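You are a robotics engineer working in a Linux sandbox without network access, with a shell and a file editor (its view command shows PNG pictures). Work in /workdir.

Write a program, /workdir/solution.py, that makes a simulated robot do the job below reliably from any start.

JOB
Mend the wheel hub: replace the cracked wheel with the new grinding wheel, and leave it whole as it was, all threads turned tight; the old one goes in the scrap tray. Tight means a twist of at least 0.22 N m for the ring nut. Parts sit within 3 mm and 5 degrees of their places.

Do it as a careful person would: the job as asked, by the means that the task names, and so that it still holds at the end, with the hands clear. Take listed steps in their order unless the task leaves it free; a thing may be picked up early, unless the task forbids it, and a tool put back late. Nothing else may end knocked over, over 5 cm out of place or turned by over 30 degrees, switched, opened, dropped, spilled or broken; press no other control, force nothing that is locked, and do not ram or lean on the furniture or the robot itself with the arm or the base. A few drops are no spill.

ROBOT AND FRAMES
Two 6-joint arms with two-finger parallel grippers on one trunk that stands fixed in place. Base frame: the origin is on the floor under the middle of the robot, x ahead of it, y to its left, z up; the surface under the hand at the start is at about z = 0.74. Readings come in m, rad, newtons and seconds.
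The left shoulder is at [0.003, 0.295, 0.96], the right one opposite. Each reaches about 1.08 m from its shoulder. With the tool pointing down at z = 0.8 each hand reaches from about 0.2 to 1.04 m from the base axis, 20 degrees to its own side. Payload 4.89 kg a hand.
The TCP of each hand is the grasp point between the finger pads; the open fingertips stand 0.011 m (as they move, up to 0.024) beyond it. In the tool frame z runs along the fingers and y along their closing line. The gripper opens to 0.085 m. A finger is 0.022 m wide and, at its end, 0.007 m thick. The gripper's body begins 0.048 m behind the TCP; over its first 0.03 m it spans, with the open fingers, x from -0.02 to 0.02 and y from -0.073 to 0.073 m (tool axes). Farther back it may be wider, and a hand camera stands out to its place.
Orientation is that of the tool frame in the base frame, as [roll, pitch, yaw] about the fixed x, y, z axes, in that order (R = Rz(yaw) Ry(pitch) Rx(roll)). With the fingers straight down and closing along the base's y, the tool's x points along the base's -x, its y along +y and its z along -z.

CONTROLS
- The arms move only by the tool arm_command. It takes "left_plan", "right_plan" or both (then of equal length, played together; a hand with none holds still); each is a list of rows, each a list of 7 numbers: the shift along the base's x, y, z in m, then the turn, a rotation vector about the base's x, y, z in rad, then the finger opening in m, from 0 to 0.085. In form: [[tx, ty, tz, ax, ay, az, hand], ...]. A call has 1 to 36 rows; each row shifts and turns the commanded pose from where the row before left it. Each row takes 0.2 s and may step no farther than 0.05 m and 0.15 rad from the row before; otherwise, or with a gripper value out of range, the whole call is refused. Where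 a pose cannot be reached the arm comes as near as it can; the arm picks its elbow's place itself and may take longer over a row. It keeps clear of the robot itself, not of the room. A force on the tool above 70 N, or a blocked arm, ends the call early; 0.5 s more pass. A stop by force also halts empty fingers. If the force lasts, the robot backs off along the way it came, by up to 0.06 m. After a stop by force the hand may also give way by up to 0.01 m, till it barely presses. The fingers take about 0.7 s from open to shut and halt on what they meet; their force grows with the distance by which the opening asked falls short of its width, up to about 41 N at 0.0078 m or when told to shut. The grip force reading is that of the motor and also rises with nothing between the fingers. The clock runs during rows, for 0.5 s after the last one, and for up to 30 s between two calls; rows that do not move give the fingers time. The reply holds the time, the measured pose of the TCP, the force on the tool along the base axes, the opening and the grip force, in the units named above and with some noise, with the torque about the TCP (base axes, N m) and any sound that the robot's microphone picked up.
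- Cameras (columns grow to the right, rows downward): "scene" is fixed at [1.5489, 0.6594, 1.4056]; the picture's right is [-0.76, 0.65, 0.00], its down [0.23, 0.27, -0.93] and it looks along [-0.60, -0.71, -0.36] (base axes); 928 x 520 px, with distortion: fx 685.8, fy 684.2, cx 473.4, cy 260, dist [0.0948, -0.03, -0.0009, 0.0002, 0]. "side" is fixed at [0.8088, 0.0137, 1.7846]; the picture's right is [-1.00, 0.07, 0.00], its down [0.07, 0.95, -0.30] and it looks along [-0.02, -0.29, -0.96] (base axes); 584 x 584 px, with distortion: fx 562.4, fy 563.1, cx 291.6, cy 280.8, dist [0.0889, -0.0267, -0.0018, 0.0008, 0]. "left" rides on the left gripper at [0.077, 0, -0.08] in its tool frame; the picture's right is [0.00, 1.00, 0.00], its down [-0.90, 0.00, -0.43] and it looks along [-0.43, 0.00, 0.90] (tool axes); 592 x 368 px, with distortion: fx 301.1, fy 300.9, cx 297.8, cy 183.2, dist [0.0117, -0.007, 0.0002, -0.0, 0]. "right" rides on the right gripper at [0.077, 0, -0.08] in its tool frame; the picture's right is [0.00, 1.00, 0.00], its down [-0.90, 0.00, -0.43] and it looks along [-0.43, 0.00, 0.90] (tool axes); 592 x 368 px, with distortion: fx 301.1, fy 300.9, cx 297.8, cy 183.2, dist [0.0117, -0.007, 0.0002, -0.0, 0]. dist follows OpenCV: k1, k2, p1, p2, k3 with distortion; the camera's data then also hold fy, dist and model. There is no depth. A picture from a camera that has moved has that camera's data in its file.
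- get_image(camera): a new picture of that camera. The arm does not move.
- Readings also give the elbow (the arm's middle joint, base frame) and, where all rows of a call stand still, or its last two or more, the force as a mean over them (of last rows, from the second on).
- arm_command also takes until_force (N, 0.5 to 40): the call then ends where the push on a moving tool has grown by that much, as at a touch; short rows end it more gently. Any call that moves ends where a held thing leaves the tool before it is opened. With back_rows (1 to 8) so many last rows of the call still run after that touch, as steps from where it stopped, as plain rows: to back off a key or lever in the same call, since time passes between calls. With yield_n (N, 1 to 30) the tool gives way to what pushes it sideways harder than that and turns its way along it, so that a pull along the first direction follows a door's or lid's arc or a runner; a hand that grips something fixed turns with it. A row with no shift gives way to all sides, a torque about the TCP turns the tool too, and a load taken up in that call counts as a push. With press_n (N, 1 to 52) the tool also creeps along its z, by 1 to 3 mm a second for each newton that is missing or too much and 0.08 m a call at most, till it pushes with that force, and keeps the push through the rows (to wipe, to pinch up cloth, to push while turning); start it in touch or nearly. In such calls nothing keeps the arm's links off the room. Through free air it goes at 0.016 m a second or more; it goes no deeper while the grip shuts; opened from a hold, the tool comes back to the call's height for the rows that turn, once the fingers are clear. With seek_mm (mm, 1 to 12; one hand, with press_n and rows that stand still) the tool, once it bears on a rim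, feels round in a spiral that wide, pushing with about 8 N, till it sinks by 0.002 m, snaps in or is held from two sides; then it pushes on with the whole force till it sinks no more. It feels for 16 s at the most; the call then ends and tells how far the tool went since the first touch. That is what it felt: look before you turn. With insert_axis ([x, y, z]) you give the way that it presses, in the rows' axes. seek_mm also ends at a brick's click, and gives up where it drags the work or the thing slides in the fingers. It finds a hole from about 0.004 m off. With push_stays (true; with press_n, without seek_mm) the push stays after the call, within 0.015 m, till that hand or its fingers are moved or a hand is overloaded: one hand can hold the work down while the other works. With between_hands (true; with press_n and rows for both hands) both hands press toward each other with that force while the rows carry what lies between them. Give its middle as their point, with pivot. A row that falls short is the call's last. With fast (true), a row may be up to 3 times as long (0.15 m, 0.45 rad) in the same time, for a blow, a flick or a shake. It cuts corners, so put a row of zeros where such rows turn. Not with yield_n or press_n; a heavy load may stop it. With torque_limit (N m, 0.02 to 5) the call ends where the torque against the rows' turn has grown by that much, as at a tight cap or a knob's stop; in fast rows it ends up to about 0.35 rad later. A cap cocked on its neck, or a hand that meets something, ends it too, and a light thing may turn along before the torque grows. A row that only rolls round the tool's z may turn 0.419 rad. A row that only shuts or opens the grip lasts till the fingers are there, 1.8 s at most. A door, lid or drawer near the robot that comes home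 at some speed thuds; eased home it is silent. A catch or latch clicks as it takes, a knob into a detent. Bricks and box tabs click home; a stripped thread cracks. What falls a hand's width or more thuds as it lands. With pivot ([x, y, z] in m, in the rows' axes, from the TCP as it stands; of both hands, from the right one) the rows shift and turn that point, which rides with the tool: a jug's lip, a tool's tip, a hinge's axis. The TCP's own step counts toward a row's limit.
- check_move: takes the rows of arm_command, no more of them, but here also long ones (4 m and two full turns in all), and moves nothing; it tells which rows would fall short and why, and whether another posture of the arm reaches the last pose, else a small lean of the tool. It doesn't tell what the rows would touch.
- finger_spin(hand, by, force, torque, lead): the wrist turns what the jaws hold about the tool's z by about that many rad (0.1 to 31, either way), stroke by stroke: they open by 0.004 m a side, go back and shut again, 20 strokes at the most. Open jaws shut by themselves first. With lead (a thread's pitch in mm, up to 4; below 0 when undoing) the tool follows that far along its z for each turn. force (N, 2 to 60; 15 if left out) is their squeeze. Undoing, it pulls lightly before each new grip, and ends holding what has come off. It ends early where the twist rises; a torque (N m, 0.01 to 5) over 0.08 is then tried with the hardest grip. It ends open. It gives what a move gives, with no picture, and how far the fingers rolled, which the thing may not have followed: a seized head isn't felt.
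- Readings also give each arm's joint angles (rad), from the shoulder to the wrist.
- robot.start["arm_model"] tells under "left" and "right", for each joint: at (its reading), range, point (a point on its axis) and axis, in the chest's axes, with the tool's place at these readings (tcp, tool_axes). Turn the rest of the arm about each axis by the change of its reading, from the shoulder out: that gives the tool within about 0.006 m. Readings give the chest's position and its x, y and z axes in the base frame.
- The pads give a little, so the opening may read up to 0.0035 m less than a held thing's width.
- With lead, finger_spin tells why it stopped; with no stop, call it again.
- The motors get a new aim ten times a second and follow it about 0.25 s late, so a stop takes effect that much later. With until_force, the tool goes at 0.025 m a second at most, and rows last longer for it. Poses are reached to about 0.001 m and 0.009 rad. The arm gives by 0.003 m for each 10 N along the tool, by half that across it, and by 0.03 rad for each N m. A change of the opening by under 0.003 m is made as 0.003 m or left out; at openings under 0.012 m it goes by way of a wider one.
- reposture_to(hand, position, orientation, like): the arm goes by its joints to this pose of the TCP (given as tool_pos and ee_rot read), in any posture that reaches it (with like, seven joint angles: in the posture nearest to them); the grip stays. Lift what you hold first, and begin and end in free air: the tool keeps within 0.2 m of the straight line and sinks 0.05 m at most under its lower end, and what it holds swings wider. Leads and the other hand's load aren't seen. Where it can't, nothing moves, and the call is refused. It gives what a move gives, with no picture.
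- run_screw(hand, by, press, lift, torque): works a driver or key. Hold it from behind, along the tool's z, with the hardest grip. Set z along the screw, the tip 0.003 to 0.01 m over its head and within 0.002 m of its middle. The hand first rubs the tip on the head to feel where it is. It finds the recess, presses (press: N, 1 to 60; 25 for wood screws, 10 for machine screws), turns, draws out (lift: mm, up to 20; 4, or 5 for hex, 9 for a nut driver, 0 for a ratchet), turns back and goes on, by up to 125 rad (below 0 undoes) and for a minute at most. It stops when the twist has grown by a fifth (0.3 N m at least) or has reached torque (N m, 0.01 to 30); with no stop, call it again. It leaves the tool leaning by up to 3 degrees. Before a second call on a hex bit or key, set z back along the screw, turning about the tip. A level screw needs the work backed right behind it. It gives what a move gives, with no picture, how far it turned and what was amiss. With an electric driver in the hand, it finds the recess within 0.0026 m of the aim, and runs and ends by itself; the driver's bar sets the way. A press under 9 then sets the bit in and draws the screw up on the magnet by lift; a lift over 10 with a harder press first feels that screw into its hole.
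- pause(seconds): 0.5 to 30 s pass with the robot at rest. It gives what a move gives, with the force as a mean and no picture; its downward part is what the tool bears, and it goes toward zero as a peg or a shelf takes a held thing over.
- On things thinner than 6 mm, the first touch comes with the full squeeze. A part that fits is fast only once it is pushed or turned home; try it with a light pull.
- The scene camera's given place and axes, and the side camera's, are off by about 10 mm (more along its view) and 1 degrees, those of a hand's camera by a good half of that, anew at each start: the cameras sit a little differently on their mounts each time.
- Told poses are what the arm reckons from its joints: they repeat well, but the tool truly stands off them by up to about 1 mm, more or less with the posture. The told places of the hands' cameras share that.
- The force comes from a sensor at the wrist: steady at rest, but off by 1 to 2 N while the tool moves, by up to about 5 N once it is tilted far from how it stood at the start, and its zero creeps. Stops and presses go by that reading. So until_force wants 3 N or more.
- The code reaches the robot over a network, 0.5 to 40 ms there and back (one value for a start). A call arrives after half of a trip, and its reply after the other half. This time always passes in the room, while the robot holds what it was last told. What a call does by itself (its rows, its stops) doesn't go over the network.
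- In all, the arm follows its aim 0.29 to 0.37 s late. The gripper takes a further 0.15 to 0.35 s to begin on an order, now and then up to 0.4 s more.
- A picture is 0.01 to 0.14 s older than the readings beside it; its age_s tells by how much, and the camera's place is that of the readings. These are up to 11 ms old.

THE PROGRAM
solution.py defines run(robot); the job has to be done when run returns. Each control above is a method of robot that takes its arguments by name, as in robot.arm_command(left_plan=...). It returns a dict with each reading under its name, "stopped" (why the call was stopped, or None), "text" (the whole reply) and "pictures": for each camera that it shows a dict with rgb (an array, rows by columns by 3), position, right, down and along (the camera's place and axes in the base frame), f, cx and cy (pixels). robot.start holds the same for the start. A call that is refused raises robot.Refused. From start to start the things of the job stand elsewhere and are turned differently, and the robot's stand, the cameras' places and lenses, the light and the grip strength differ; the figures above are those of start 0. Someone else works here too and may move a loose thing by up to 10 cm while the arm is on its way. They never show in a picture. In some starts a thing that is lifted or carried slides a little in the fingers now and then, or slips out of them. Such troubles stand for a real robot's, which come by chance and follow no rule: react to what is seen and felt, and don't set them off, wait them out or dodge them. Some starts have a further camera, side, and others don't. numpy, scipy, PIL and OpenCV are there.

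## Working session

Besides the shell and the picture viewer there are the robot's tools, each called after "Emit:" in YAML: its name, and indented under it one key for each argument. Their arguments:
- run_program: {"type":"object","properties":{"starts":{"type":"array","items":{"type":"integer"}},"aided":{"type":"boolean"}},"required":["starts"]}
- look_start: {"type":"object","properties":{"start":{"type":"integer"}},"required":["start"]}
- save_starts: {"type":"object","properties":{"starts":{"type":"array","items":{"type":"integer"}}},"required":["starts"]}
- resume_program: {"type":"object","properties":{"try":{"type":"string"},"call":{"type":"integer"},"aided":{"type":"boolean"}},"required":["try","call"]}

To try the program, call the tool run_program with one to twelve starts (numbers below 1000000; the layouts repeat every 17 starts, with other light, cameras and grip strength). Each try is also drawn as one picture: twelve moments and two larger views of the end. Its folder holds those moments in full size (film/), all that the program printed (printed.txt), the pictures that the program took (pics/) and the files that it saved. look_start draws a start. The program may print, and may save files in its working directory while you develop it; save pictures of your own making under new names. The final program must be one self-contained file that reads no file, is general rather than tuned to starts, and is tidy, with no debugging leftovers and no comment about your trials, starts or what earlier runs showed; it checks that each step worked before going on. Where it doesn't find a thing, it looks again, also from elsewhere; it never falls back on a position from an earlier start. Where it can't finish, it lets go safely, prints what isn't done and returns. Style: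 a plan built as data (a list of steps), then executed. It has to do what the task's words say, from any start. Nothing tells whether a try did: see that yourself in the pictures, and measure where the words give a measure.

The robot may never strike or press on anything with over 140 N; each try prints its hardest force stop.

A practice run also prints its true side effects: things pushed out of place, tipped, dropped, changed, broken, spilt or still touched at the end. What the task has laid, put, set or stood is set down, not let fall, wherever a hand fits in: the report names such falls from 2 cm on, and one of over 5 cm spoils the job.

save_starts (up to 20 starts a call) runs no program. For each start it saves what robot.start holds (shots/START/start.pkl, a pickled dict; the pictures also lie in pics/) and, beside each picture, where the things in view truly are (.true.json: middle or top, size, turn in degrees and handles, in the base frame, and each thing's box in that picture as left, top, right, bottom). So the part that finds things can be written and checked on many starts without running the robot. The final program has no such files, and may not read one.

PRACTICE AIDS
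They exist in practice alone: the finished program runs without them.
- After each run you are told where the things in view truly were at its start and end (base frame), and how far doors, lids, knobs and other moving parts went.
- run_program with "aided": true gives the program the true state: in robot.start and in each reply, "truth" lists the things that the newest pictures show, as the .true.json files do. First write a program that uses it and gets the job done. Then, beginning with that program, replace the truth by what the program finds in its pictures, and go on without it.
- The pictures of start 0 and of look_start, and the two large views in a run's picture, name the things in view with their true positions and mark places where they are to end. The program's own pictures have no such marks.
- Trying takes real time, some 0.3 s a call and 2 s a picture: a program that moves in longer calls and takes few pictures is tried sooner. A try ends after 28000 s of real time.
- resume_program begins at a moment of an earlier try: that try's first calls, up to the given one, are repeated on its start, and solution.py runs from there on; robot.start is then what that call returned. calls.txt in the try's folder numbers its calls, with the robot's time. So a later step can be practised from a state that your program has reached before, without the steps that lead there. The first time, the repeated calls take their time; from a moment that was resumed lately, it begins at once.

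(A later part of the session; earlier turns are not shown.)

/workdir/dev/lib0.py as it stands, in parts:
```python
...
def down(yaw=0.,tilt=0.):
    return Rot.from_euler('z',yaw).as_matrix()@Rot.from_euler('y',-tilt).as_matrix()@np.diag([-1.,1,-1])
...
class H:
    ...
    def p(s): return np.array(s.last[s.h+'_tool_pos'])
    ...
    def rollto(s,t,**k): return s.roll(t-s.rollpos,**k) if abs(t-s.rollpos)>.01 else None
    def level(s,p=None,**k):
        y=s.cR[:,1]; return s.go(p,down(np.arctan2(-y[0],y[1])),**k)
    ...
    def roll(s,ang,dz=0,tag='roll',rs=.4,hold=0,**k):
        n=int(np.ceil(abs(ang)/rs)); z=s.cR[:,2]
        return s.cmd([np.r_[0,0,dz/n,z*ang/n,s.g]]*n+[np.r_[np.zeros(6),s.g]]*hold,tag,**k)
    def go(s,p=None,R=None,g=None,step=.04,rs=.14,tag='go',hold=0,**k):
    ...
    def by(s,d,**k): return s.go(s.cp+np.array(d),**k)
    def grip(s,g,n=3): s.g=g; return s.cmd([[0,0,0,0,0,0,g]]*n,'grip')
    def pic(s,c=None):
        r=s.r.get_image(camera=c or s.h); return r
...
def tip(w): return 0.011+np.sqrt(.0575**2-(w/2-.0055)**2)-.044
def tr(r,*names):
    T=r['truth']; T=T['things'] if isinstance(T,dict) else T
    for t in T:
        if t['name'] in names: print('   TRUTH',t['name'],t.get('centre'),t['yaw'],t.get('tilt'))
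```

```bash
cd /workdir; ls; ls dev runs; cat dev/lib0.py; cat dev/kin.py | head -120
```

```text
dev
pics
runs
shots
solution.py
start0
dev:
e1.py
e10.py
e2.py
e3.py
e4.py
e5.py
e6.py
e7.py
e8.py
e9.py
kin.py
kin0.py
lib0.py
lib1.py
mont.py
plan0.py
plan1.py
plan2.py

runs:
002_start13
003_start13
004_start13
005_start13
006_start13
007_start13
008_start13
009_start13
010_start13
011_start13
012_start13
013_start13
014_start13
015_start13
016_start13
import numpy as np, pickle
from scipy.spatial.transform import Rotation as Rot
np.set_printoptions(precision=4,suppress=True,linewidth=200)
def down(yaw=0.,tilt=0.):
    return Rot.from_euler('z',yaw).as_matrix()@Rot.from_euler('y',-tilt).as_matrix()@np.diag([-1.,1,-1])
def side(az,pitch,flip=1):
    z=np.array([np.cos(az)*np.cos(pitch),np.sin(az)*np.cos(pitch),-np.sin(pitch)])
    x=flip*np.array([-np.sin(az),np.cos(az),0]); return np.c_[x,np.cross(z,x),z]
class H:
    def __init__(s,robot,h):
        s.r=robot;s.h=h;s.last=robot.start;s.g=min(.085,s.last[h+'_width']); s.n=0; s.cp=s.p; s.cR=s.R
    @property
    def p(s): return np.array(s.last[s.h+'_tool_pos'])
    @property
    def R(s): return Rot.from_euler('xyz',s.last[s.h+'_ee_rot']).as_matrix()
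    @property
    def F(s): return np.array(s.last[s.h+'_contact_force'])
    @property
    def w(s): return s.last[s.h+'_width']
    def log(s,tag):
        L=s.last;h=s.h
        extra=[l for l in L['text'].split('\n') if not l.startswith(('left_','right_','t:','chest')) and 'joints allow' not in l]
        print(f"{tag:12s} t={L['t']:.1f} p={s.p} F={s.F} T={L[h+'_torque']} w={s.w} gf={L[h+'_grasp_force']} ",[e[:60] if e.startswith('stopped in') else e[:250] for e in extra] or '')
    def cmd(s,rows,tag='cmd',**k):
        s.last=s.r.arm_command(**{s.h+'_plan':[[float(x) for x in r] for r in rows]},**k); s.log(tag)
        p0=s.cp.copy()
        for r in rows: s.cp=s.cp+np.array(r[:3]); s.cR=Rot.from_rotvec(r[3:6]).as_matrix()@s.cR
        if set(k)&{'press_n','yield_n'}: s.sync()
        elif s.last['stopped']:
            d=s.cp-p0; n=np.linalg.norm(d); s.cR=s.R
            s.cp=p0+d/n*((s.p-p0)@d/n) if n>1e-6 else p0
        return s.last
    @property
    def q(s): return np.array(s.last[s.h+'_joint angles'])
    @property
    def rollpos(s): return s.q[6]*(1 if s.h=='right' else -1)
    def rollto(s,t,**k): return s.roll(t-s.rollpos,**k) if abs(t-s.rollpos)>.01 else None
    def level(s,p=None,**k):
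        y=s.cR[:,1]; return s.go(p,down(np.arctan2(-y[0],y[1])),**k)
    def sync(s): s.cp=s.p; s.cR=s.R
    def roll(s,ang,dz=0,tag='roll',rs=.4,hold=0,**k):
        n=int(np.ceil(abs(ang)/rs)); z=s.cR[:,2]
        return s.cmd([np.r_[0,0,dz/n,z*ang/n,s.g]]*n+[np.r_[np.zeros(6),s.g]]*hold,tag,**k)
    def go(s,p=None,R=None,g=None,step=.04,rs=.14,tag='go',hold=0,**k):
        if g is not None: s.g=g
        d=np.zeros(3) if p is None else np.array(p)-s.cp
        a=np.zeros(3) if R is None else Rot.from_matrix(R@s.cR.T).as_rotvec()
        n=int(max(1,np.ceil(np.linalg.norm(d)/step),np.ceil(np.linalg.norm(a)/rs)))
        rows=[np.r_[d/n,a/n,s.g]]*n+[np.r_[np.zeros(6),s.g]]*hold
        for i in range(0,len(rows),36):
            s.cmd(rows[i:i+36],tag,**k)
            if s.last['stopped']: break
        return s.last
    def by(s,d,**k): return s.go(s.cp+np.array(d),**k)
    def grip(s,g,n=3): s.g=g; return s.cmd([[0,0,0,0,0,0,g]]*n,'grip')
    def pic(s,c=None):
        r=s.r.get_image(camera=c or s.h); return r
    def spin(s,**k):
        s.last=s.r.finger_spin(hand=s.h,**k); s.log('spin'); s.sync(); return s.last
def truth(r,name):
    for t in r.get('truth',[]) if isinstance(r.get('truth',[]),list) else r['truth']['things']:
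        if t['name']==name: return t
def tip(w): return 0.011+np.sqrt(.0575**2-(w/2-.0055)**2)-.044
def tr(r,*names):
    T=r['truth']; T=T['things'] if isinstance(T,dict) else T
    for t in T:
        if t['name'] in names: print('   TRUTH',t['name'],t.get('centre'),t['yaw'],t.get('tilt'))
import pickle, numpy as np
from scipy.spatial.transform import Rotation as Rot
np.set_printoptions(precision=4,suppress=True,linewidth=160)
d=pickle.load(open('/workdir/shots/0/start.pkl','rb'))
def rot(a,t): return Rot.from_rotvec(np.asarray(a,float)*t).as_matrix()
class Arm:
    def __init__(s,h):
        m=d['arm_model'][h]; s.h=h
        s.P=np.array(m['point'])+[0,0,.96];s.A=np.array(m['axis']);s.at=np.array(m['at']);s.tcp=np.array(m['tcp'])+[0,0,.96];s.R=np.array(m['tool_axes']).T
        s.rng=np.array(m['range'])
        s.P,s.A,s.tcp,s.R=s.fk(np.zeros(7)); s.at=np.zeros(7); s.A=np.round(s.A); s.R=np.round(s.R)
    def fk(s,q):
        R=np.eye(3);t=np.zeros(3);pts=[];ax=[]
        for i in range(7):
            pts.append(R@s.P[i]+t);ax.append(R@s.A[i])
            if i==2: continue
            r=rot(s.A[i]/np.linalg.norm(s.A[i]),q[i]-s.at[i])
            t=R@(s.P[i]-r@s.P[i])+t;R=R@r
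        return np.array(pts),np.array(ax),R@s.tcp+t,R@s.R
    def ik(s,p,R):
        sg=1 if s.h=='right' else -1
        base=s.P[0]; z=R[:,2]; w=p-0.242*z-base
        r=np.hypot(w[0],w[1]); 
        if r<.14: return []
        az=np.arctan2(w[1],w[0])-sg*np.arcsin(.134/r)
        u=np.array([np.cos(az),np.sin(az),0]); n=np.array([-u[1],u[0],0])
        out=[]
        for f in (1,-1):
            e=np.cross(z,n); 
            if np.linalg.norm(e)<1e-6: continue
            e=f*e/np.linalg.norm(e)
            v=w-.1*e; a,b=v@u,v[2]
            c=(a*a+b*b-.425**2-.392**2)/(2*.425*.392)
            if abs(c)>1: continue
            q3=np.arccos(c); q2=np.arctan2(a,b)-np.arctan2(.392*np.sin(q3),.425+.392*np.cos(q3))
            q4=q2+q3-np.arctan2(-e[2],e@u)
            q4=(q4+1.152)%(2*np.pi)-1.152
            q=np.array([sg*az,q2,0,q3,q4,0,0.])
            _,A,_,R0=s.fk(q); q[5]=np.arctan2(np.cross(R0[:,2],z)@A[5],R0[:,2]@z)
            _,A,_,R0=s.fk(q); q[6]=np.arctan2(np.cross(R0[:,0],R[:,0])@A[6],R0[:,0]@R[:,0])
            if np.all(q>=s.rng[:,0]-1e-9)&np.all(q<=s.rng[:,1]+1e-9): out.append(q)
        return out
ARM={h:Arm(h) for h in('left','right')}
def side(az,pitch,flip=1):
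    z=np.array([np.cos(az)*np.cos(pitch),np.sin(az)*np.cos(pitch),-np.sin(pitch)])
    x=flip*np.array([-np.sin(az),np.cos(az),0]); return np.c_[x,np.cross(z,x),z]
if __name__=='__main__':
    for h in ARM:
        R=Rot.from_euler('xyz',d[h+'_ee_rot']).as_matrix()
        print(ARM[h].ik(np.array(d[h+'_tool_pos']),R), d[h+'_joint angles'])
    for hub in [(0.85,-.29),(.85,-.19),(.8,-.34),(.8,-.24)]:
        hub=np.array(hub); c=np.r_[hub+[.24,.01],.807]
        print('hub',hub)
        for pit in (0,10,20):
          for az in range(-60,61,10):
            R=side(np.radians(az),np.radians(pit)); a=np.radians(az)
            p=c-.058*np.array([np.cos(a),np.sin(a),0])
            for q in ARM['right'].ik(p,R):
                P,A,t,_=ARM['right'].fk(q)
                wc=p-.242*R[:,2]
                if P[4][2]>wc[2]: print(pit,az,q,'w1',P[4]-np.r_[hub,0],'w2',P[5]-np.r_[hub,0],'wc',wc-np.r_[hub,0])
```

```bash
cd /workdir; cut -c1-220 dev/lib1.py | tail -70; cat dev/e10.py; tail -15 runs/016*/calls.txt 2>/dev/null || find runs/016* -name calls.txt
```

```text
import pickle, numpy as np
from scipy.spatial.transform import Rotation as Rot
np.set_printoptions(precision=4,suppress=True,linewidth=160)
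d={'arm_model': {'left': {'at': [0.42935, 0.28484, 0.0, 1.37514, 1.65981, 1.57115, 0.42935], 'range': [[-2.96706, 2.96706], [-1.65806, 1.95477], [0.0, 0.0], [0.03491, 2.86234], [-1.15192, 4.76475], [-2.96706, 2.96706], [
def rot(a,t): return Rot.from_rotvec(np.asarray(a,float)*t).as_matrix()
class Arm:
    def __init__(s,h):
        m=d['arm_model'][h]; s.h=h
        s.P=np.array(m['point'])+[0,0,.96];s.A=np.array(m['axis']);s.at=np.array(m['at']);s.tcp=np.array(m['tcp'])+[0,0,.96];s.R=np.array(m['tool_axes']).T
        s.rng=np.array(m['range'])
        s.P,s.A,s.tcp,s.R=s.fk(np.zeros(7)); s.at=np.zeros(7); s.A=np.round(s.A); s.R=np.round(s.R)
    def fk(s,q):
        R=np.eye(3);t=np.zeros(3);pts=[];ax=[]
        for i in range(7):
            pts.append(R@s.P[i]+t);ax.append(R@s.A[i])
            if i==2: continue
            r=rot(s.A[i]/np.linalg.norm(s.A[i]),q[i]-s.at[i])
            t=R@(s.P[i]-r@s.P[i])+t;R=R@r
        return np.array(pts),np.array(ax),R@s.tcp+t,R@s.R
    def ik(s,p,R):
        sg=1 if s.h=='right' else -1
        base=s.P[0]; z=R[:,2]; w=p-0.242*z-base
        r=np.hypot(w[0],w[1]); 
        if r<.14: return []
        az=np.arctan2(w[1],w[0])-sg*np.arcsin(.134/r)
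        u=np.array([np.cos(az),np.sin(az),0]); n=np.array([-u[1],u[0],0])
        out=[]
        for f in (1,-1):
            e=np.cross(z,n); 
            if np.linalg.norm(e)<1e-6: continue
            e=f*e/np.linalg.norm(e)
            v=w-.1*e; a,b=v@u,v[2]
            c=(a*a+b*b-.425**2-.392**2)/(2*.425*.392)
            if abs(c)>1: continue
            q3=np.arccos(c); q2=np.arctan2(a,b)-np.arctan2(.392*np.sin(q3),.425+.392*np.cos(q3))
            q4=q2+q3-np.arctan2(-e[2],e@u)
            q4=(q4+1.152)%(2*np.pi)-1.152
            q=np.array([sg*az,q2,0,q3,q4,0,0.])
            _,A,_,R0=s.fk(q); q[5]=np.arctan2(np.cross(R0[:,2],z)@A[5],R0[:,2]@z)
            _,A,_,R0=s.fk(q); q[6]=np.arctan2(np.cross(R0[:,0],R[:,0])@A[6],R0[:,0]@R[:,0])
            if np.all(q>=s.rng[:,0]-1e-9)&np.all(q<=s.rng[:,1]+1e-9): out.append(q)
        return out
ARM={h:Arm(h) for h in('left','right')}
def sol(arm,p,R):
    for q in arm.ik(p,R):
        P,_,t,_=arm.fk(q)
        if P[5][2]>(t-.242*R[:,2])[2]: return q
def pinch(c,azd,pit,r,dz=0):
    az=np.radians(azd); u=np.array([np.cos(az),np.sin(az),0]); R=side(az,np.radians(pit))
    return np.array(c)-r*u+[0,0,dz]-.024*R[:,2],R
def traypath(c,az):
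    u=np.array([np.cos(az),np.sin(az),0]); out=[]
    for th,w,hE,back in ((24,.014,.16,0),(24,.014,.061,0),(24,.032,.061,0),(36,.05,.051,0),(48,.066,.042,0),(60,.07,.033,0),(60,.07,.033,.025),(60,.07,.1,.025)):
        t=np.radians(th); R=side(az,t); h=min(hE,.061)
        E=c+(.075-np.sqrt(.15**2-h**2)-back)*u+[0,0,hE]
        d=-R[:,1]*np.sign(R[2,1])
        out.append((E+(.03-tip(w))*R[:,2]-w/2*d,R,w))
    return out
def run(robot):
    a=H(robot,'right'); arm=ARM['right']; a.g=0
    c=np.array([.85,-.29,.817]); az=-42
    a.cp,a.cR=pinch(c,az,0,.046,0); a.cp=a.cp+[-.001,.001,0]
    a.grip(.03,1); a.go(*pinch(c,az,15,.087),until_force=6,step=.005); a.go(*pinch(c,az,15,.087,.15))
    hub=np.array([.85,-.29,0]); off=np.array([0.0003,-.001,0])
    a.go(hub+[-.1,0,1.05],side(0,.2))
    p=hub+[-.3,0,1.05]; R=down(); q=[q for q in arm.ik(p,R) if q[5]>0][0]
    a.last=robot.reposture_to(hand='right',position=list(p),orientation=list(Rot.from_matrix(R).as_euler('xyz')),like=list(q)); a.log('repost'); print(a.q); a.cp=np.array(p);a.cR=R
    def fetch(xy,ztip,w,ow,name,zseat):
        a.go([xy[0],xy[1],.87],g=ow); a.pic(); a.go([xy[0],xy[1],.74+ztip+tip(w)],step=.02,hold=2); a.grip(0,1); a.go([xy[0],xy[1],.93]); a.go(hub+off+[0,0,.885+ztip+tip(w)],hold=2); tr(a.pic(),name)
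        a.go(hub+off+[0,0,zseat+ztip+tip(w)-.003],until_force=4,step=.003,tag='down'); print('  h',a.p[2]-zseat-ztip-tip(w)); tr(a.pic(),name)
    fetch((.349,-.331),.009,.044,.065,'outer flange',.824); a.grip(.06,1); a.go(hub+[0,0,.95]); tr(a.pic(),'outer flange')
    fetch((.44,-.42),.001,.052,.07,'thrust washer',.844); a.grip(.07,1); a.go(hub+[0,0,.95]); tr(a.pic(),'thrust washer')
    fetch((.441,-.33),.002,.042,.06,'ring nut',.85)
232 463.9 s get_image
233 467.9 s arm_command
234 467.9 s get_image
235 469.3 s arm_command
236 470.6 s arm_command
237 470.6 s get_image
238 473.5 s arm_command
239 473.6 s get_image
240 475.8 s arm_command
241 477.6 s arm_command
242 479.2 s arm_command
243 482.4 s arm_command
244 482.5 s get_image
245 484.6 s arm_command
246 484.6 s get_image
```

```bash
cd /workdir; ls runs/016_start13 runs/016_start13/pics | head -50; tail -20 runs/016_start13/printed.txt | cut -c1-250; cat dev/plan0.py
```

```text
runs/016_start13:
calls.txt
film
film.png
pics
printed.txt
solution.py

runs/016_start13/pics:
254_right.json
254_right.png
259_right.json
259_right.png
261_right.json
261_right.png
264_right.json
264_right.png
266_right.json
266_right.png
272_right.json
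272_right.png
274_right.json
274_right.png
277_right.json
277_right.png
279_right.json
279_right.png
284_right.json
284_right.png
287_right.json
287_right.png
go           t=457.1 p=[ 0.4406 -0.4194  0.7613] F=[ 0.5 -0.7 -0.3] T=[0.14, 0.08, 0.0] w=0.0704 gf=0.0  
grip         t=459.1 p=[ 0.4406 -0.4194  0.7615] F=[ 0.6 -0.5  0.1] T=[0.09, 0.07, 0.01] w=0.052 gf=41.5  
go           t=460.7 p=[ 0.4402 -0.4196  0.9306] F=[ 0.7 -0.3 -2.1] T=[0.06, 0.08, 0.0] w=0.052 gf=41.4  
go           t=463.9 p=[ 0.851  -0.2907  0.9068] F=[ 0.1 -0.6 -1.6] T=[0.08, 0.01, 0.0] w=0.052 gf=41.5  
   TRUTH thrust washer [0.85, -0.289, 0.888] -180.0 0
down         t=467.9 p=[ 0.8507 -0.2909  0.8656] F=[-0.3 -0.4  0.4] T=[0.07, -0.03, 0.03] w=0.052 gf=41.4  ['stopped in row 15 (right hand): the force on the tool change']
  h -0.00012150407425311205
   TRUTH thrust washer [0.85, -0.289, 0.847] -180.0 0
grip         t=469.3 p=[ 0.8507 -0.2909  0.8656] F=[ 0.1 -0.2 -0.2] T=[0.01, 0.02, 0.03] w=0.07 gf=0.2  
go           t=470.6 p=[ 0.8505 -0.2899  0.9494] F=[ 0.4 -0.8 -0.9] T=[0.11, 0.08, -0.02] w=0.07 gf=0.0  
   TRUTH thrust washer [0.85, -0.289, 0.847] -180.0 0
go           t=473.5 p=[ 0.4408 -0.3297  0.8694] F=[ 0.5 -0.1 -0.3] T=[0.02, 0.08, 0.02] w=0.06 gf=0.1  
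go           t=475.8 p=[ 0.4411 -0.3296  0.7639] F=[ 0.5 -0.5 -0.1] T=[0.11, 0.04, 0.03] w=0.06 gf=0.1  
grip         t=477.6 p=[ 0.4411 -0.3295  0.7639] F=[ 0.4 -0.2 -0.1] T=[0.05, 0.01, 0.03] w=0.0405 gf=41.4  
go           t=479.2 p=[ 0.4406 -0.3298  0.9292] F=[ 0.3 -0.3 -1.8] T=[0.03, 0.05, 0.01] w=0.0405 gf=40.9  
go           t=482.4 p=[ 0.8501 -0.2915  0.9084] F=[ 0.4 -0.1 -1.4] T=[0.02, 0.04, 0.01] w=0.0405 gf=42.0  
   TRUTH ring nut [0.851, -0.29, 0.887] -135.0 0
down         t=484.6 p=[ 0.8498 -0.2908  0.8909] F=[-0.2 -0.3 -0.9] T=[0.11, 0.06, 0.02] w=0.0405 gf=40.8  ['stopped in row 8 (right hand): the force on the tool changed']
  h 0.016528527200371526
   TRUTH ring nut [0.85, -0.29, 0.869] -135.0 0
from kin import *
def tip(w): return 0.011+np.sqrt(.0575**2-(w/2-.0055)**2)-.044
def seg(a,b,r,n): return [np.r_[a+(b-a)*t,r] for t in np.linspace(0,1,n)]
def spheres(arm,q,w):
    P,A,t,R=arm.fk(q); z=R[:,2]; wc=t-.242*z
    n=(P[5]-P[4])/.127; e=(wc-P[5])/.1
    S=seg(P[3],P[4],.042,14)+seg(P[4]-.02*n,P[5],.042,6)+seg(P[5]-.01*e,wc+.01*e,.042,5)+seg(wc-.02*z,t-.10*z,.041,9)
    S+=[np.r_[t+R@[.077,0,-.085],.028],np.r_[t+R@[-.045,0,-.095],.025]]
    k=w/.085
    for sx in(-1,1):
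      for sy in(-1,1):
        kn=np.array([sx*.013,sy*(.057+.006*k),-.064-.022*k]); fo=np.array([sx*.013,sy*(.026+w/2),tip(w)-.051])
        for u in np.linspace(0,1,4): S.append(np.r_[t+R@(kn+(fo-kn)*u),.007])
    return np.array(S)
def box(p,c,h):
    d=np.abs(p-c)-h; return np.linalg.norm(np.maximum(d,0),axis=1)+np.minimum(d.max(1),0)
def cyl(p,c,r,z0,z1):
    d=np.c_[np.hypot(p[:,0]-c[0],p[:,1]-c[1])-r,np.abs(p[:,2]-(z0+z1)/2)-(z1-z0)/2]; return np.linalg.norm(np.maximum(d,0),axis=1)+np.minimum(d.max(1),0)
def clear(S,hub,yaw):
    p=(S[:,:3]-np.r_[hub,0])@rot([0,0,1],yaw); r=S[:,3]
    D=dict(table=p[:,2]-.74,tray=box(p,[-.25,0,.7525],[.105,.105,.0125]),spindle=cyl(p,(0,0),.012,.74,.878),seat=cyl(p,(0,0),.0375,.80,.81),plate=box(p,[0,0,.745],[.06,.06,.006]),
      ped=cyl(p,(.24,.01),.035,.74,.80),leaf=np.where(p[:,2]<1.05,(p[:,1]+.11+(p[:,2]-.74)*.7)/1.22,1))
    m={k:(v-r).min() for k,v in D.items()}; k=min(m,key=m.get); return m[k],k
def sol(arm,p,R):
    for q in arm.ik(p,R):
        P,_,t,_=arm.fk(q)
        if P[5][2]>(t-.242*R[:,2])[2]: return q
if __name__=='__main__':
  for h,hub,yaw in [('right',(.85,-.29),0),('right',(.85,-.19),0),('right',(.8,-.34),0),('right',(.8,-.24),0),('left',(.806,.255),np.pi/4),('left',(.771,.29),np.pi/4)]:
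    arm=ARM[h]; hub=np.array(hub); Y=rot([0,0,1],yaw)
    print('==',h,hub)
    for name,c,pits in (('old',np.r_[hub,.817],(0,)),('new',np.r_[hub,.807]+Y@[.24,.01,0],(3,6,9))):
      for pit in pits:
        out=[]
        for az in range(-90,1,5):
            a=np.radians(az)+yaw; u=np.array([np.cos(a),np.sin(a),0]); best=(1,'');ok=True
            for back,dp,up in ((0,0,0),(.017,4 if name=='old' else 0,0.002),(.035,8 if name=='old' else 0,0.004),(0,0,.08 if name=='old' else .03)):
                R=side(a,np.radians(pit+dp)); p=c-(.072+back)*u+[0,0,up]
                q=sol(arm,p,R)
                if q is None: ok=False;break
                best=min(best,clear(spheres(arm,q,.03),hub,yaw))
                if back==0 and up==0: q0=q
            if ok and best[0]>0: out.append(f"{az}:{best[0]*1e3:.0f}{best[1][:2]}(e{q0[3]:.2f},w{q0[5]:.1f})")
        print(name,pit,' '.join(out[::max(1,len(out)//5)]))
```

View /workdir/start0/pics/000_scene.png

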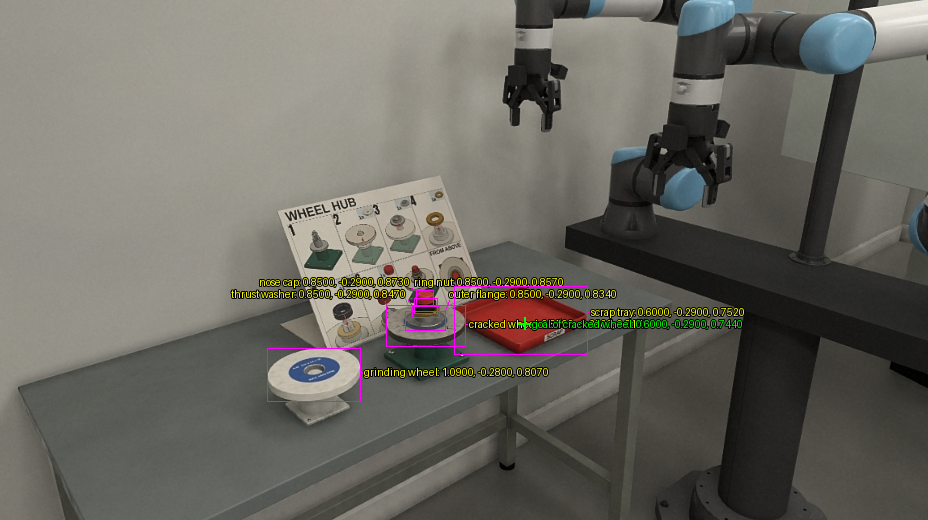

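```bash
cd /workdir/dev; cat e3.py e4.py e5.py e6.py e7.py | cut -c1-260; cat > e11.py <<'E'
def run(robot):
    a=H(robot,'right'); a.g=0
    hub=np.array([.8503,-.291,0])
    a.cp=np.array([.8503,-.291,a.p[2]]); a.cR=down()
    a.by([0,0,.003]); a.rollto(-2.8); tr(a.pic(),'ring nut')
    a.by([0,0,-.006],until_force=3,step=.002)
    for k in range(7):
        z0=a.p[2]
        for j in range(2):
            if k==0: a.roll(2.8,press_n=5,torque_limit=.3)
            else: a.roll(2.8,dz=-.002*2.8/6.283,torque_limit=.3)
            if a.last['stopped']: break
        tr(a.pic(),'ring nut')
        if a.last['stopped']: break
        a.grip(.056,1); a.rollto(-2.8); a.level(); a.grip(0,1)
E
cat lib0.py lib1.py e11.py > ../solution.py
```

```text
def run(robot):
    a=H(robot,'right'); a.g=0
    hub=np.array([.85,-.29,0])
    z=.884
    for i in range(9):
        a.grip(.056,1); a.rollto(.8); a.level(hub+[0.0003,-.0008,z]); a.grip(0,1)
        a.roll(-1.57,dz=.0005,hold=2); z+=.0005
        a.by([0,0,.008],step=.002,until_force=6,tag='pull'); st=a.last['stopped']
        tr(a.pic(),'ring nut')
        if not st: break
    a.by([0,0,.03],until_force=6); tr(a.pic(),'ring nut'); a.rollto(0); a.pic(); a.pic('scene')
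def run(robot):
    a=H(robot,'right'); a.g=0
    hub=np.array([.85,-.29,0]); off=np.array([0,-.001,0])
    def park(d,zfoot,w):
        a.level(hub+[d[0],d[1],.93]); a.go(hub+[d[0],d[1],zfoot+.008],hold=2)
        a.by([0,0,-.016],step=.002,until_force=3,tag='touch'); a.grip(w,1); a.by([0,0,.08]); a.pic(); a.go(hub+[d[0],d[1],.93]); a.go(hub+[0,0,.93]); a.pic()
    park((-.41,-.04),.74+.8863-.8625,.06)
    a.grip(.07,1); a.go(hub+off+[0,0,.8425+tip(.052)],step=.02,hold=2); a.pic(); a.grip(0,1)
    a.by([0,0,.05],until_force=6,tag='lift'); tr(a.pic(),'thrust washer','outer flange')
    park((-.41,-.13),.74+.8425+tip(.052)-.844,.07)
    a.grip(.07,1); a.go(hub+off+[0,0,.833+tip(.045)],step=.02,hold=2); a.pic(); a.grip(0,1)
    a.by([0,0,.07],until_force=6,tag='lift'); tr(a.pic(),'thrust washer','outer flange'); a.pic('scene')
    park((-.50,-.04),.74+.833+tip(.045)-.824,.07)
    a.go(hub+[-.3,0,1.05]); tr(a.pic(),'thrust washer','outer flange','ring nut','nose cap'); a.pic('scene')
def run(robot):
    a=H(robot,'right'); arm=ARM['right']
    c=np.array([.85,-.29,.817]); az=-42
    a.go(*pinch(c,az,15,.085,.12)); a.go(*pinch(c,az,15,.085,.02)); a.go(*pinch(c,az,15,.085),until_force=6,step=.005); a.pic(); a.pic('scene')
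    a.go(*pinch(c,az,0,.045),until_force=6,step=.005); a.pic(); a.pic('scene'); print(a.q)
    a.go(hold=3); a.grip(0,1); a.go(hold=3)
    a.by([0,0,.02],until_force=15,step=.004); a.go(hold=3); tr(a.pic('scene'),'cracked wheel')
    a.by([0,0,.06],until_force=8,step=.005); a.go(hold=3); tr(a.pic('scene'),'cracked wheel'); a.pic(); print(a.last['right_ee_rot'])
def run(robot):
    a=H(robot,'right'); arm=ARM['right']
    hub=np.array([.85,-.29,0])
    for azd in (-50,-45,-40,-35,-30):
      for pit,z,dep in ((0,.817,.07),(8,.825,.11),(0,.92,.07)):
        az=np.radians(azd); u=np.array([np.cos(az),np.sin(az),0])
        R=side(az,np.radians(pit)); p=hub-dep*u+[0,0,z]
        r=robot.check_move(right_plan=[list(np.r_[p-a.p,Rot.from_matrix(R@a.R.T).as_rotvec(),.03])])
        print(azd,pit,z,sol(arm,p,R)[5].round(2),r['text'][:260])
def run(robot):
    a=H(robot,'right'); arm=ARM['right']; a.g=0
    az=np.radians(-25); c=np.array([.6,-.29,.744])+.02*np.array([np.cos(az),np.sin(az),0])
    P=traypath(c,az)
    a.by([0,0,.03]); a.go(*P[0][:2],step=.025,rs=.07); a.pic(); print(a.q)
    a.go(P[1][0]+[0,0,.012],hold=2); a.by([0,0,-.02],until_force=3,step=.002); tr(a.pic('scene'),'cracked wheel'); a.pic()
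    for p,R,w in P[2:]:
        a.go(p,R,g=w,step=.008,rs=.05,hold=1); tr(a.pic('scene'),'cracked wheel')
    print(a.q); a.pic()
```

Emit:
resume_program:
  try: "016_start13"
  call: 246
  aided: true

```text
start 13: the program ran to its end; ended at 512 s after 20 calls; force stops 0; side effects: none; picture: runs/017_start13/film.png
truly, at the start (base frame, m): grinding wheel middle [1.09, -0.28, 0.807], turned -180.0 degrees; outer flange middle [0.85, -0.29, 0.834], turned -180.0 degrees; thrust washer middle [0.85, -0.29, 0.847], turned -180.0 degrees; ring nut middle [0.85, -0.29, 0.857], turned -180.0 degrees; nose cap middle [0.85, -0.29, 0.873], turned -180.0 degrees; cracked wheel middle [0.85, -0.29, 0.817], turned -180.0 degrees; hub tray top [0.6, -0.29, 0.744], turned -180.0 degrees; scrap tray middle [0.6, -0.29, 0.752], turned -180.0 degrees
truly, at the end (base frame, m): grinding wheel middle [0.85, -0.29, 0.817], turned 164.0 degrees; outer flange middle [0.85, -0.29, 0.834], turned -178.0 degrees; thrust washer middle [0.44, -0.419, 0.743], turned -180.0 degrees; ring nut middle [0.441, -0.329, 0.747], turned -135.0 degrees; nose cap middle [0.44, -0.239, 0.748], turned -180.0 degrees; cracked wheel middle [0.632, -0.305, 0.751], turned -163.0 degrees; hub tray top [0.605, -0.291, 0.744], turned 180.0 degrees; leaflet middle [0.945, -0.488, 0.873], turned 178.0 degrees; scrap tray middle [0.605, -0.291, 0.752], turned 180.0 degrees
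go           t=481.8 p=[ 0.8503 -0.2912  0.906 ] F=[ 0.2 -0.6 -0.8] T=[0.09, 0.03, 0.0] w=0.0 gf=34.4  
roll         t=483.8 p=[ 0.8504 -0.2912  0.906 ] F=[ 0.4 -0.2 -0.4] T=[0.03, 0.05, 0.02] w=0.0 gf=33.8  
   TRUTH ring nut [0.441, -0.329, 0.747] -135.0 0
go           t=485.2 p=[ 0.8505 -0.2912  0.9001] F=[ 0.4 -0.2  0.1] T=[0.03, 0.06, 0.02] w=0.0 gf=34.1  
roll         t=487.5 p=[ 0.85   -0.2913  0.8981] F=[-0.4 -1.3  6.8] T=[0.05, 0.08, 0.06] w=0.0 gf=33.9  
roll         t=489.7 p=[ 0.8509 -0.2913  0.8981] F=[ 1.1 -1.   5.5] T=[0.1, 0.04, 0.05] w=0.0 gf=33.9  
   TRUTH ring nut [0.441, -0.329, 0.747] -135.0 0
grip         t=492.2 p=[ 0.8506 -0.2911  0.8982] F=[ 0.5 -0.7 -0.8] T=[0.11, 0.07, -0.01] w=0.0559 gf=0.1  
roll         t=495.8 p=[ 0.8506 -0.291   0.8963] F=[ 0.4 -0.2 -0.7] T=[0.02, 0.05, 0.0] w=0.0559 gf=0.0  
go           t=496.6 p=[ 0.8506 -0.291   0.8963] F=[ 0.4 -0.3 -0.6] T=[0.04, 0.05, 0.01] w=0.0559 gf=0.1  
grip         t=498.2 p=[ 0.8501 -0.2907  0.8981] F=[-1.2 -0.8  3.7] T=[0.14, 0.04, 0.0] w=0.0 gf=33.8  
roll         t=500.2 p=[ 0.85   -0.2908  0.8981] F=[ 0.2 -0.6  5.3] T=[0.1, 0.09, 0.05] w=0.0 gf=33.8  
roll         t=502.3 p=[ 0.8503 -0.2915  0.8979] F=[-0.1 -0.8  7.6] T=[0.09, 0.02, 0.05] w=0.0 gf=33.9  
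   TRUTH ring nut [0.441, -0.329, 0.747] -135.0 0
grip         t=504.7 p=[ 0.8498 -0.2914  0.898 ] F=[ 0.2 -0.6 -0.4] T=[0.1, 0.04, 0.02] w=0.0559 gf=0.0  
roll         t=508.1 p=[ 0.8504 -0.2913  0.8949] F=[ 0.6  0.  -0.5] T=[0.0, 0.1, 0.01] w=0.0559 gf=0.0  
go           t=509.0 p=[ 0.8504 -0.2913  0.8949] F=[ 0.6 -0.6 -0.3] T=[0.07, 0.09, 0.02] w=0.0559 gf=0.1  
grip         t=510.8 p=[ 0.8506 -0.2909  0.8949] F=[ 1.3  1.2 -0.4] T=[0.26, -0.12, 0.19] w=0.0139 gf=42.1  
roll         t=511.9 p=[ 0.8511 -0.2908  0.8948] F=[ 0.4 -0.5 -0.5] T=[0.01, 0.06, -0.43] w=0.0136 gf=41.1  ['stopped in row 3 (right hand): the torque grew by the amount']
   TRUTH ring nut [0.441, -0.329, 0.747] -135.0 0
```

```bash
cd /workdir; ls runs; diff <(cat runs/016_start13/calls.txt) <(head -246 runs/017_start13/calls.txt) | head -20; sed -n 200,250p runs/017_start13/calls.txt | tr '\n' ';'; echo; head -24 runs/016_start13/printed.txt | cut -c1-200
```

```text
002_start13
003_start13
004_start13
005_start13
006_start13
007_start13
008_start13
009_start13
010_start13
011_start13
012_start13
013_start13
014_start13
015_start13
016_start13
017_start13
207,246c207,246
< 207 416.3 s arm_command
< 208 422.5 s arm_command
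< 209 424.8 s arm_command
< 210 427.0 s arm_command
< 211 428.4 s arm_command
< 212 430.2 s arm_command
< 213 434.6 s reposture_to
< 214 436.6 s arm_command
< 215 436.6 s get_image
< 216 438.6 s arm_command
< 217 440.7 s arm_command
< 218 442.1 s arm_command
< 219 445.7 s arm_command
< 220 445.7 s get_image
< 221 449.6 s arm_command
< 222 449.6 s get_image
< 223 450.8 s arm_command
< 224 451.9 s arm_command
< 225 451.9 s get_image
200 406.2 s get_image;201 408.0 s arm_command;202 409.4 s arm_command;203 409.4 s get_image;204 409.5 s get_image;205 411.8 s arm_command;206 415.0 s arm_command;207 416.2 s arm_command;208 420.3 s arm_command;209 422.6 s arm_command;210 424.8 s arm_command;211 426.2 s arm_command;212 428.0 s arm_command;213 432.4 s reposture_to;214 434.4 s arm_command;215 434.4 s get_image;216 436.4 s arm_command;217 438.4 s arm_command;218 439.9 s arm_command;219 443.5 s arm_command;220 443.5 s get_image;221 446.6 s arm_command;222 446.6 s get_image;223 447.8 s arm_command;224 448.8 s arm_command;225 448.9 s get_image;226 451.7 s arm_command;227 451.7 s get_image;228 453.9 s arm_command;229 455.7 s arm_command;230 457.4 s arm_command;231 460.6 s arm_command;232 460.6 s get_image;233 463.1 s arm_command;234 463.1 s get_image;235 464.7 s arm_command;236 465.9 s arm_command;237 466.0 s get_image;238 468.8 s arm_command;239 468.8 s get_image;240 471.0 s arm_command;241 472.9 s arm_command;242 474.5 s arm_command;243 477.7 s arm_command;244 477.7 s get_image;245 480.9 s arm_command;246 480.9 s get_image;247 481.8 s arm_command;248 483.8 s arm_command;249 483.8 s get_image;250 485.2 s arm_command;
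grip         t=424.8 p=[ 0.7962 -0.242   0.8176] F=[-0.6  1.6 -1.6] T=[0.02, -0.1, -0.02] w=0.0296 gf=0.0  
go           t=427.0 p=[ 0.7675 -0.2169  0.8234] F=[-0.1  1.2 -1.4] T=[-0.04, -0.13, -0.06] w=0.0296 gf=0.0  
go           t=428.4 p=[ 0.7677 -0.2172  0.9734] F=[-0.5  1.  -2. ] T=[-0.09, -0.17, 0.01] w=0.0296 gf=0.0  
go           t=430.2 p=[ 0.7499 -0.2904  1.0498] F=[-0.1  2.4 -2.7] T=[0.13, -0.31, -0.24] w=0.0296 gf=0.1  
repost       t=434.6 p=[ 0.5498 -0.2899  1.05  ] F=[ 0.1 -0.1 -0.4] T=[0.03, 0.02, 0.0] w=0.0296 gf=0.0  
[-0.009  0.017  0.     1.794  1.815  1.569 -0.01 ]
go           t=436.6 p=[ 0.3489 -0.3315  0.8698] F=[ 0.5  0.  -0.4] T=[0.04, 0.05, 0.02] w=0.0656 gf=0.1  
go           t=438.6 p=[ 0.3492 -0.3313  0.7711] F=[ 0.3 -0.2  0.1] T=[0.02, 0.04, 0.01] w=0.0656 gf=0.0  
grip         t=440.7 p=[ 0.349  -0.3311  0.7712] F=[-0.6 -1.  -0.1] T=[0.12, -0.03, 0.01] w=0.044 gf=41.7  
go           t=442.1 p=[ 0.3487 -0.3317  0.9292] F=[ 0.6 -0.3 -3.5] T=[0.06, 0.07, -0.01] w=0.044 gf=41.1  
go           t=445.7 p=[ 0.8511 -0.291   0.9153] F=[ 0.6 -0.3 -3.5] T=[0.05, 0.1, 0.02] w=0.044 gf=41.3  
   TRUTH outer flange [0.851, -0.29, 0.891] 177.0 0
down         t=449.6 p=[ 0.8515 -0.291   0.8731] F=[ 0.1 -0.2 -3.1] T=[0.02, 0.03, 0.01] w=0.044 gf=41.0  ['stopped in row 17 (right hand): the force on the tool change']
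  h 0.018018242584318382
   TRUTH outer flange [0.852, -0.29, 0.849] 177.0 1
grip         t=450.8 p=[ 0.8512 -0.291   0.8728] F=[ 0.2 -0.3 -0.8] T=[0.07, 0.03, 0.01] w=0.0604 gf=0.0  
go           t=451.9 p=[ 0.8505 -0.2901  0.9494] F=[ 0.2 -0.5 -1. ] T=[0.09, 0.03, -0.01] w=0.0604 gf=0.0  
   TRUTH outer flange [0.851, -0.29, 0.84] 176.0 9
go           t=454.9 p=[ 0.4402 -0.42    0.87  ] F=[ 0.2 -0.2 -0.5] T=[0.03, 0.03, 0.02] w=0.0704 gf=0.1  
go           t=457.1 p=[ 0.4406 -0.4194  0.7613] F=[ 0.5 -0.7 -0.3] T=[0.14, 0.08, 0.0] w=0.0704 gf=0.0  
grip         t=459.1 p=[ 0.4406 -0.4194  0.7615] F=[ 0.6 -0.5  0.1] T=[0.09, 0.07, 0.01] w=0.052 gf=41.5  
go           t=460.7 p=[ 0.4402 -0.4196  0.9306] F=[ 0.7 -0.3 -2.1] T=[0.06, 0.08, 0.0] w=0.052 gf=41.4  
go           t=463.9 p=[ 0.851  -0.2907  0.9068] F=[ 0.1 -0.6 -1.6] T=[0.08, 0.01, 0.0] w=0.052 gf=41.5  
   TRUTH thrust washer [0.85, -0.289, 0.888] -180.0 0
```

```bash
cd /workdir/dev; cat > e11.py <<'E'
def run(robot):
    l=H(robot,'left'); l.go([.35,.5,1.2])
    a=H(robot,'right'); a.last=l.last
    hub=np.array([.8503,-.291,0])
    a.go(hub+[0,0,1.0],down(),g=.085,hold=2)
    for z in (.97,.91):
        a.go(hub+[0,0,z])
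        for r in (-1.57,0,1.57,2.9) if z>.95 else (2.9,1.57,0,-1.57):
            a.rollto(r,hold=2); a.pic()
    a.rollto(0); a.level(hub+[0,0,.8885],g=.05,hold=2); a.grip(0,1); a.by([0,0,.04],until_force=25,step=.004); a.pic()
    P=hub+[-.41,.05,0]
    a.go(P+[0,0,.93]); a.go(P+[0,0,.74+.8885-.865+.006],hold=2); a.by([0,0,-.014],until_force=3,step=.002); a.grip(.06,1); a.go(P+[0,0,.93]); a.go(hub+[0,0,.93])
    z=.852+tip(.042)
    a.rollto(2.8); a.go(hub+[0,0,z],g=.056,hold=2); a.grip(0,1)
    for i in range(4): a.roll(-.03,rs=.015,hold=2,tag='break')
    a.rollto(-2.8,dz=.0017); z+=.0018
    for k in range(8):
        a.grip(.056,1); a.rollto(2.8); a.level(hub+[0,0,z]); a.grip(0,1); a.rollto(-2.8,dz=.0018); z+=.0018
        if k>=4:
            a.by([0,0,.006],step=.002,until_force=6,tag='pull'); tr(a.pic(),'ring nut')
            if not a.last['stopped']: break
    a.by([0,0,.03],until_force=6); tr(a.pic(),'ring nut')
    a.by([0,0,-.045],until_force=3,step=.003); tr(a.pic(),'ring nut')
    z=a.p[2]
    for k in range(6):
        if k==0: a.roll(5.6,press_n=4,torque_limit=.3); z=a.p[2]
        else: a.roll(5.6,dz=-.0018,torque_limit=.3); z-=.0018
        tr(a.pic(),'ring nut')
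        if a.last['stopped']: break
        a.grip(.056,1); a.rollto(-2.8); a.level(hub+[0,0,z]); a.grip(0,1)
E
cat lib0.py lib1.py e11.py > ../solution.py
```

```text
(no output)
```

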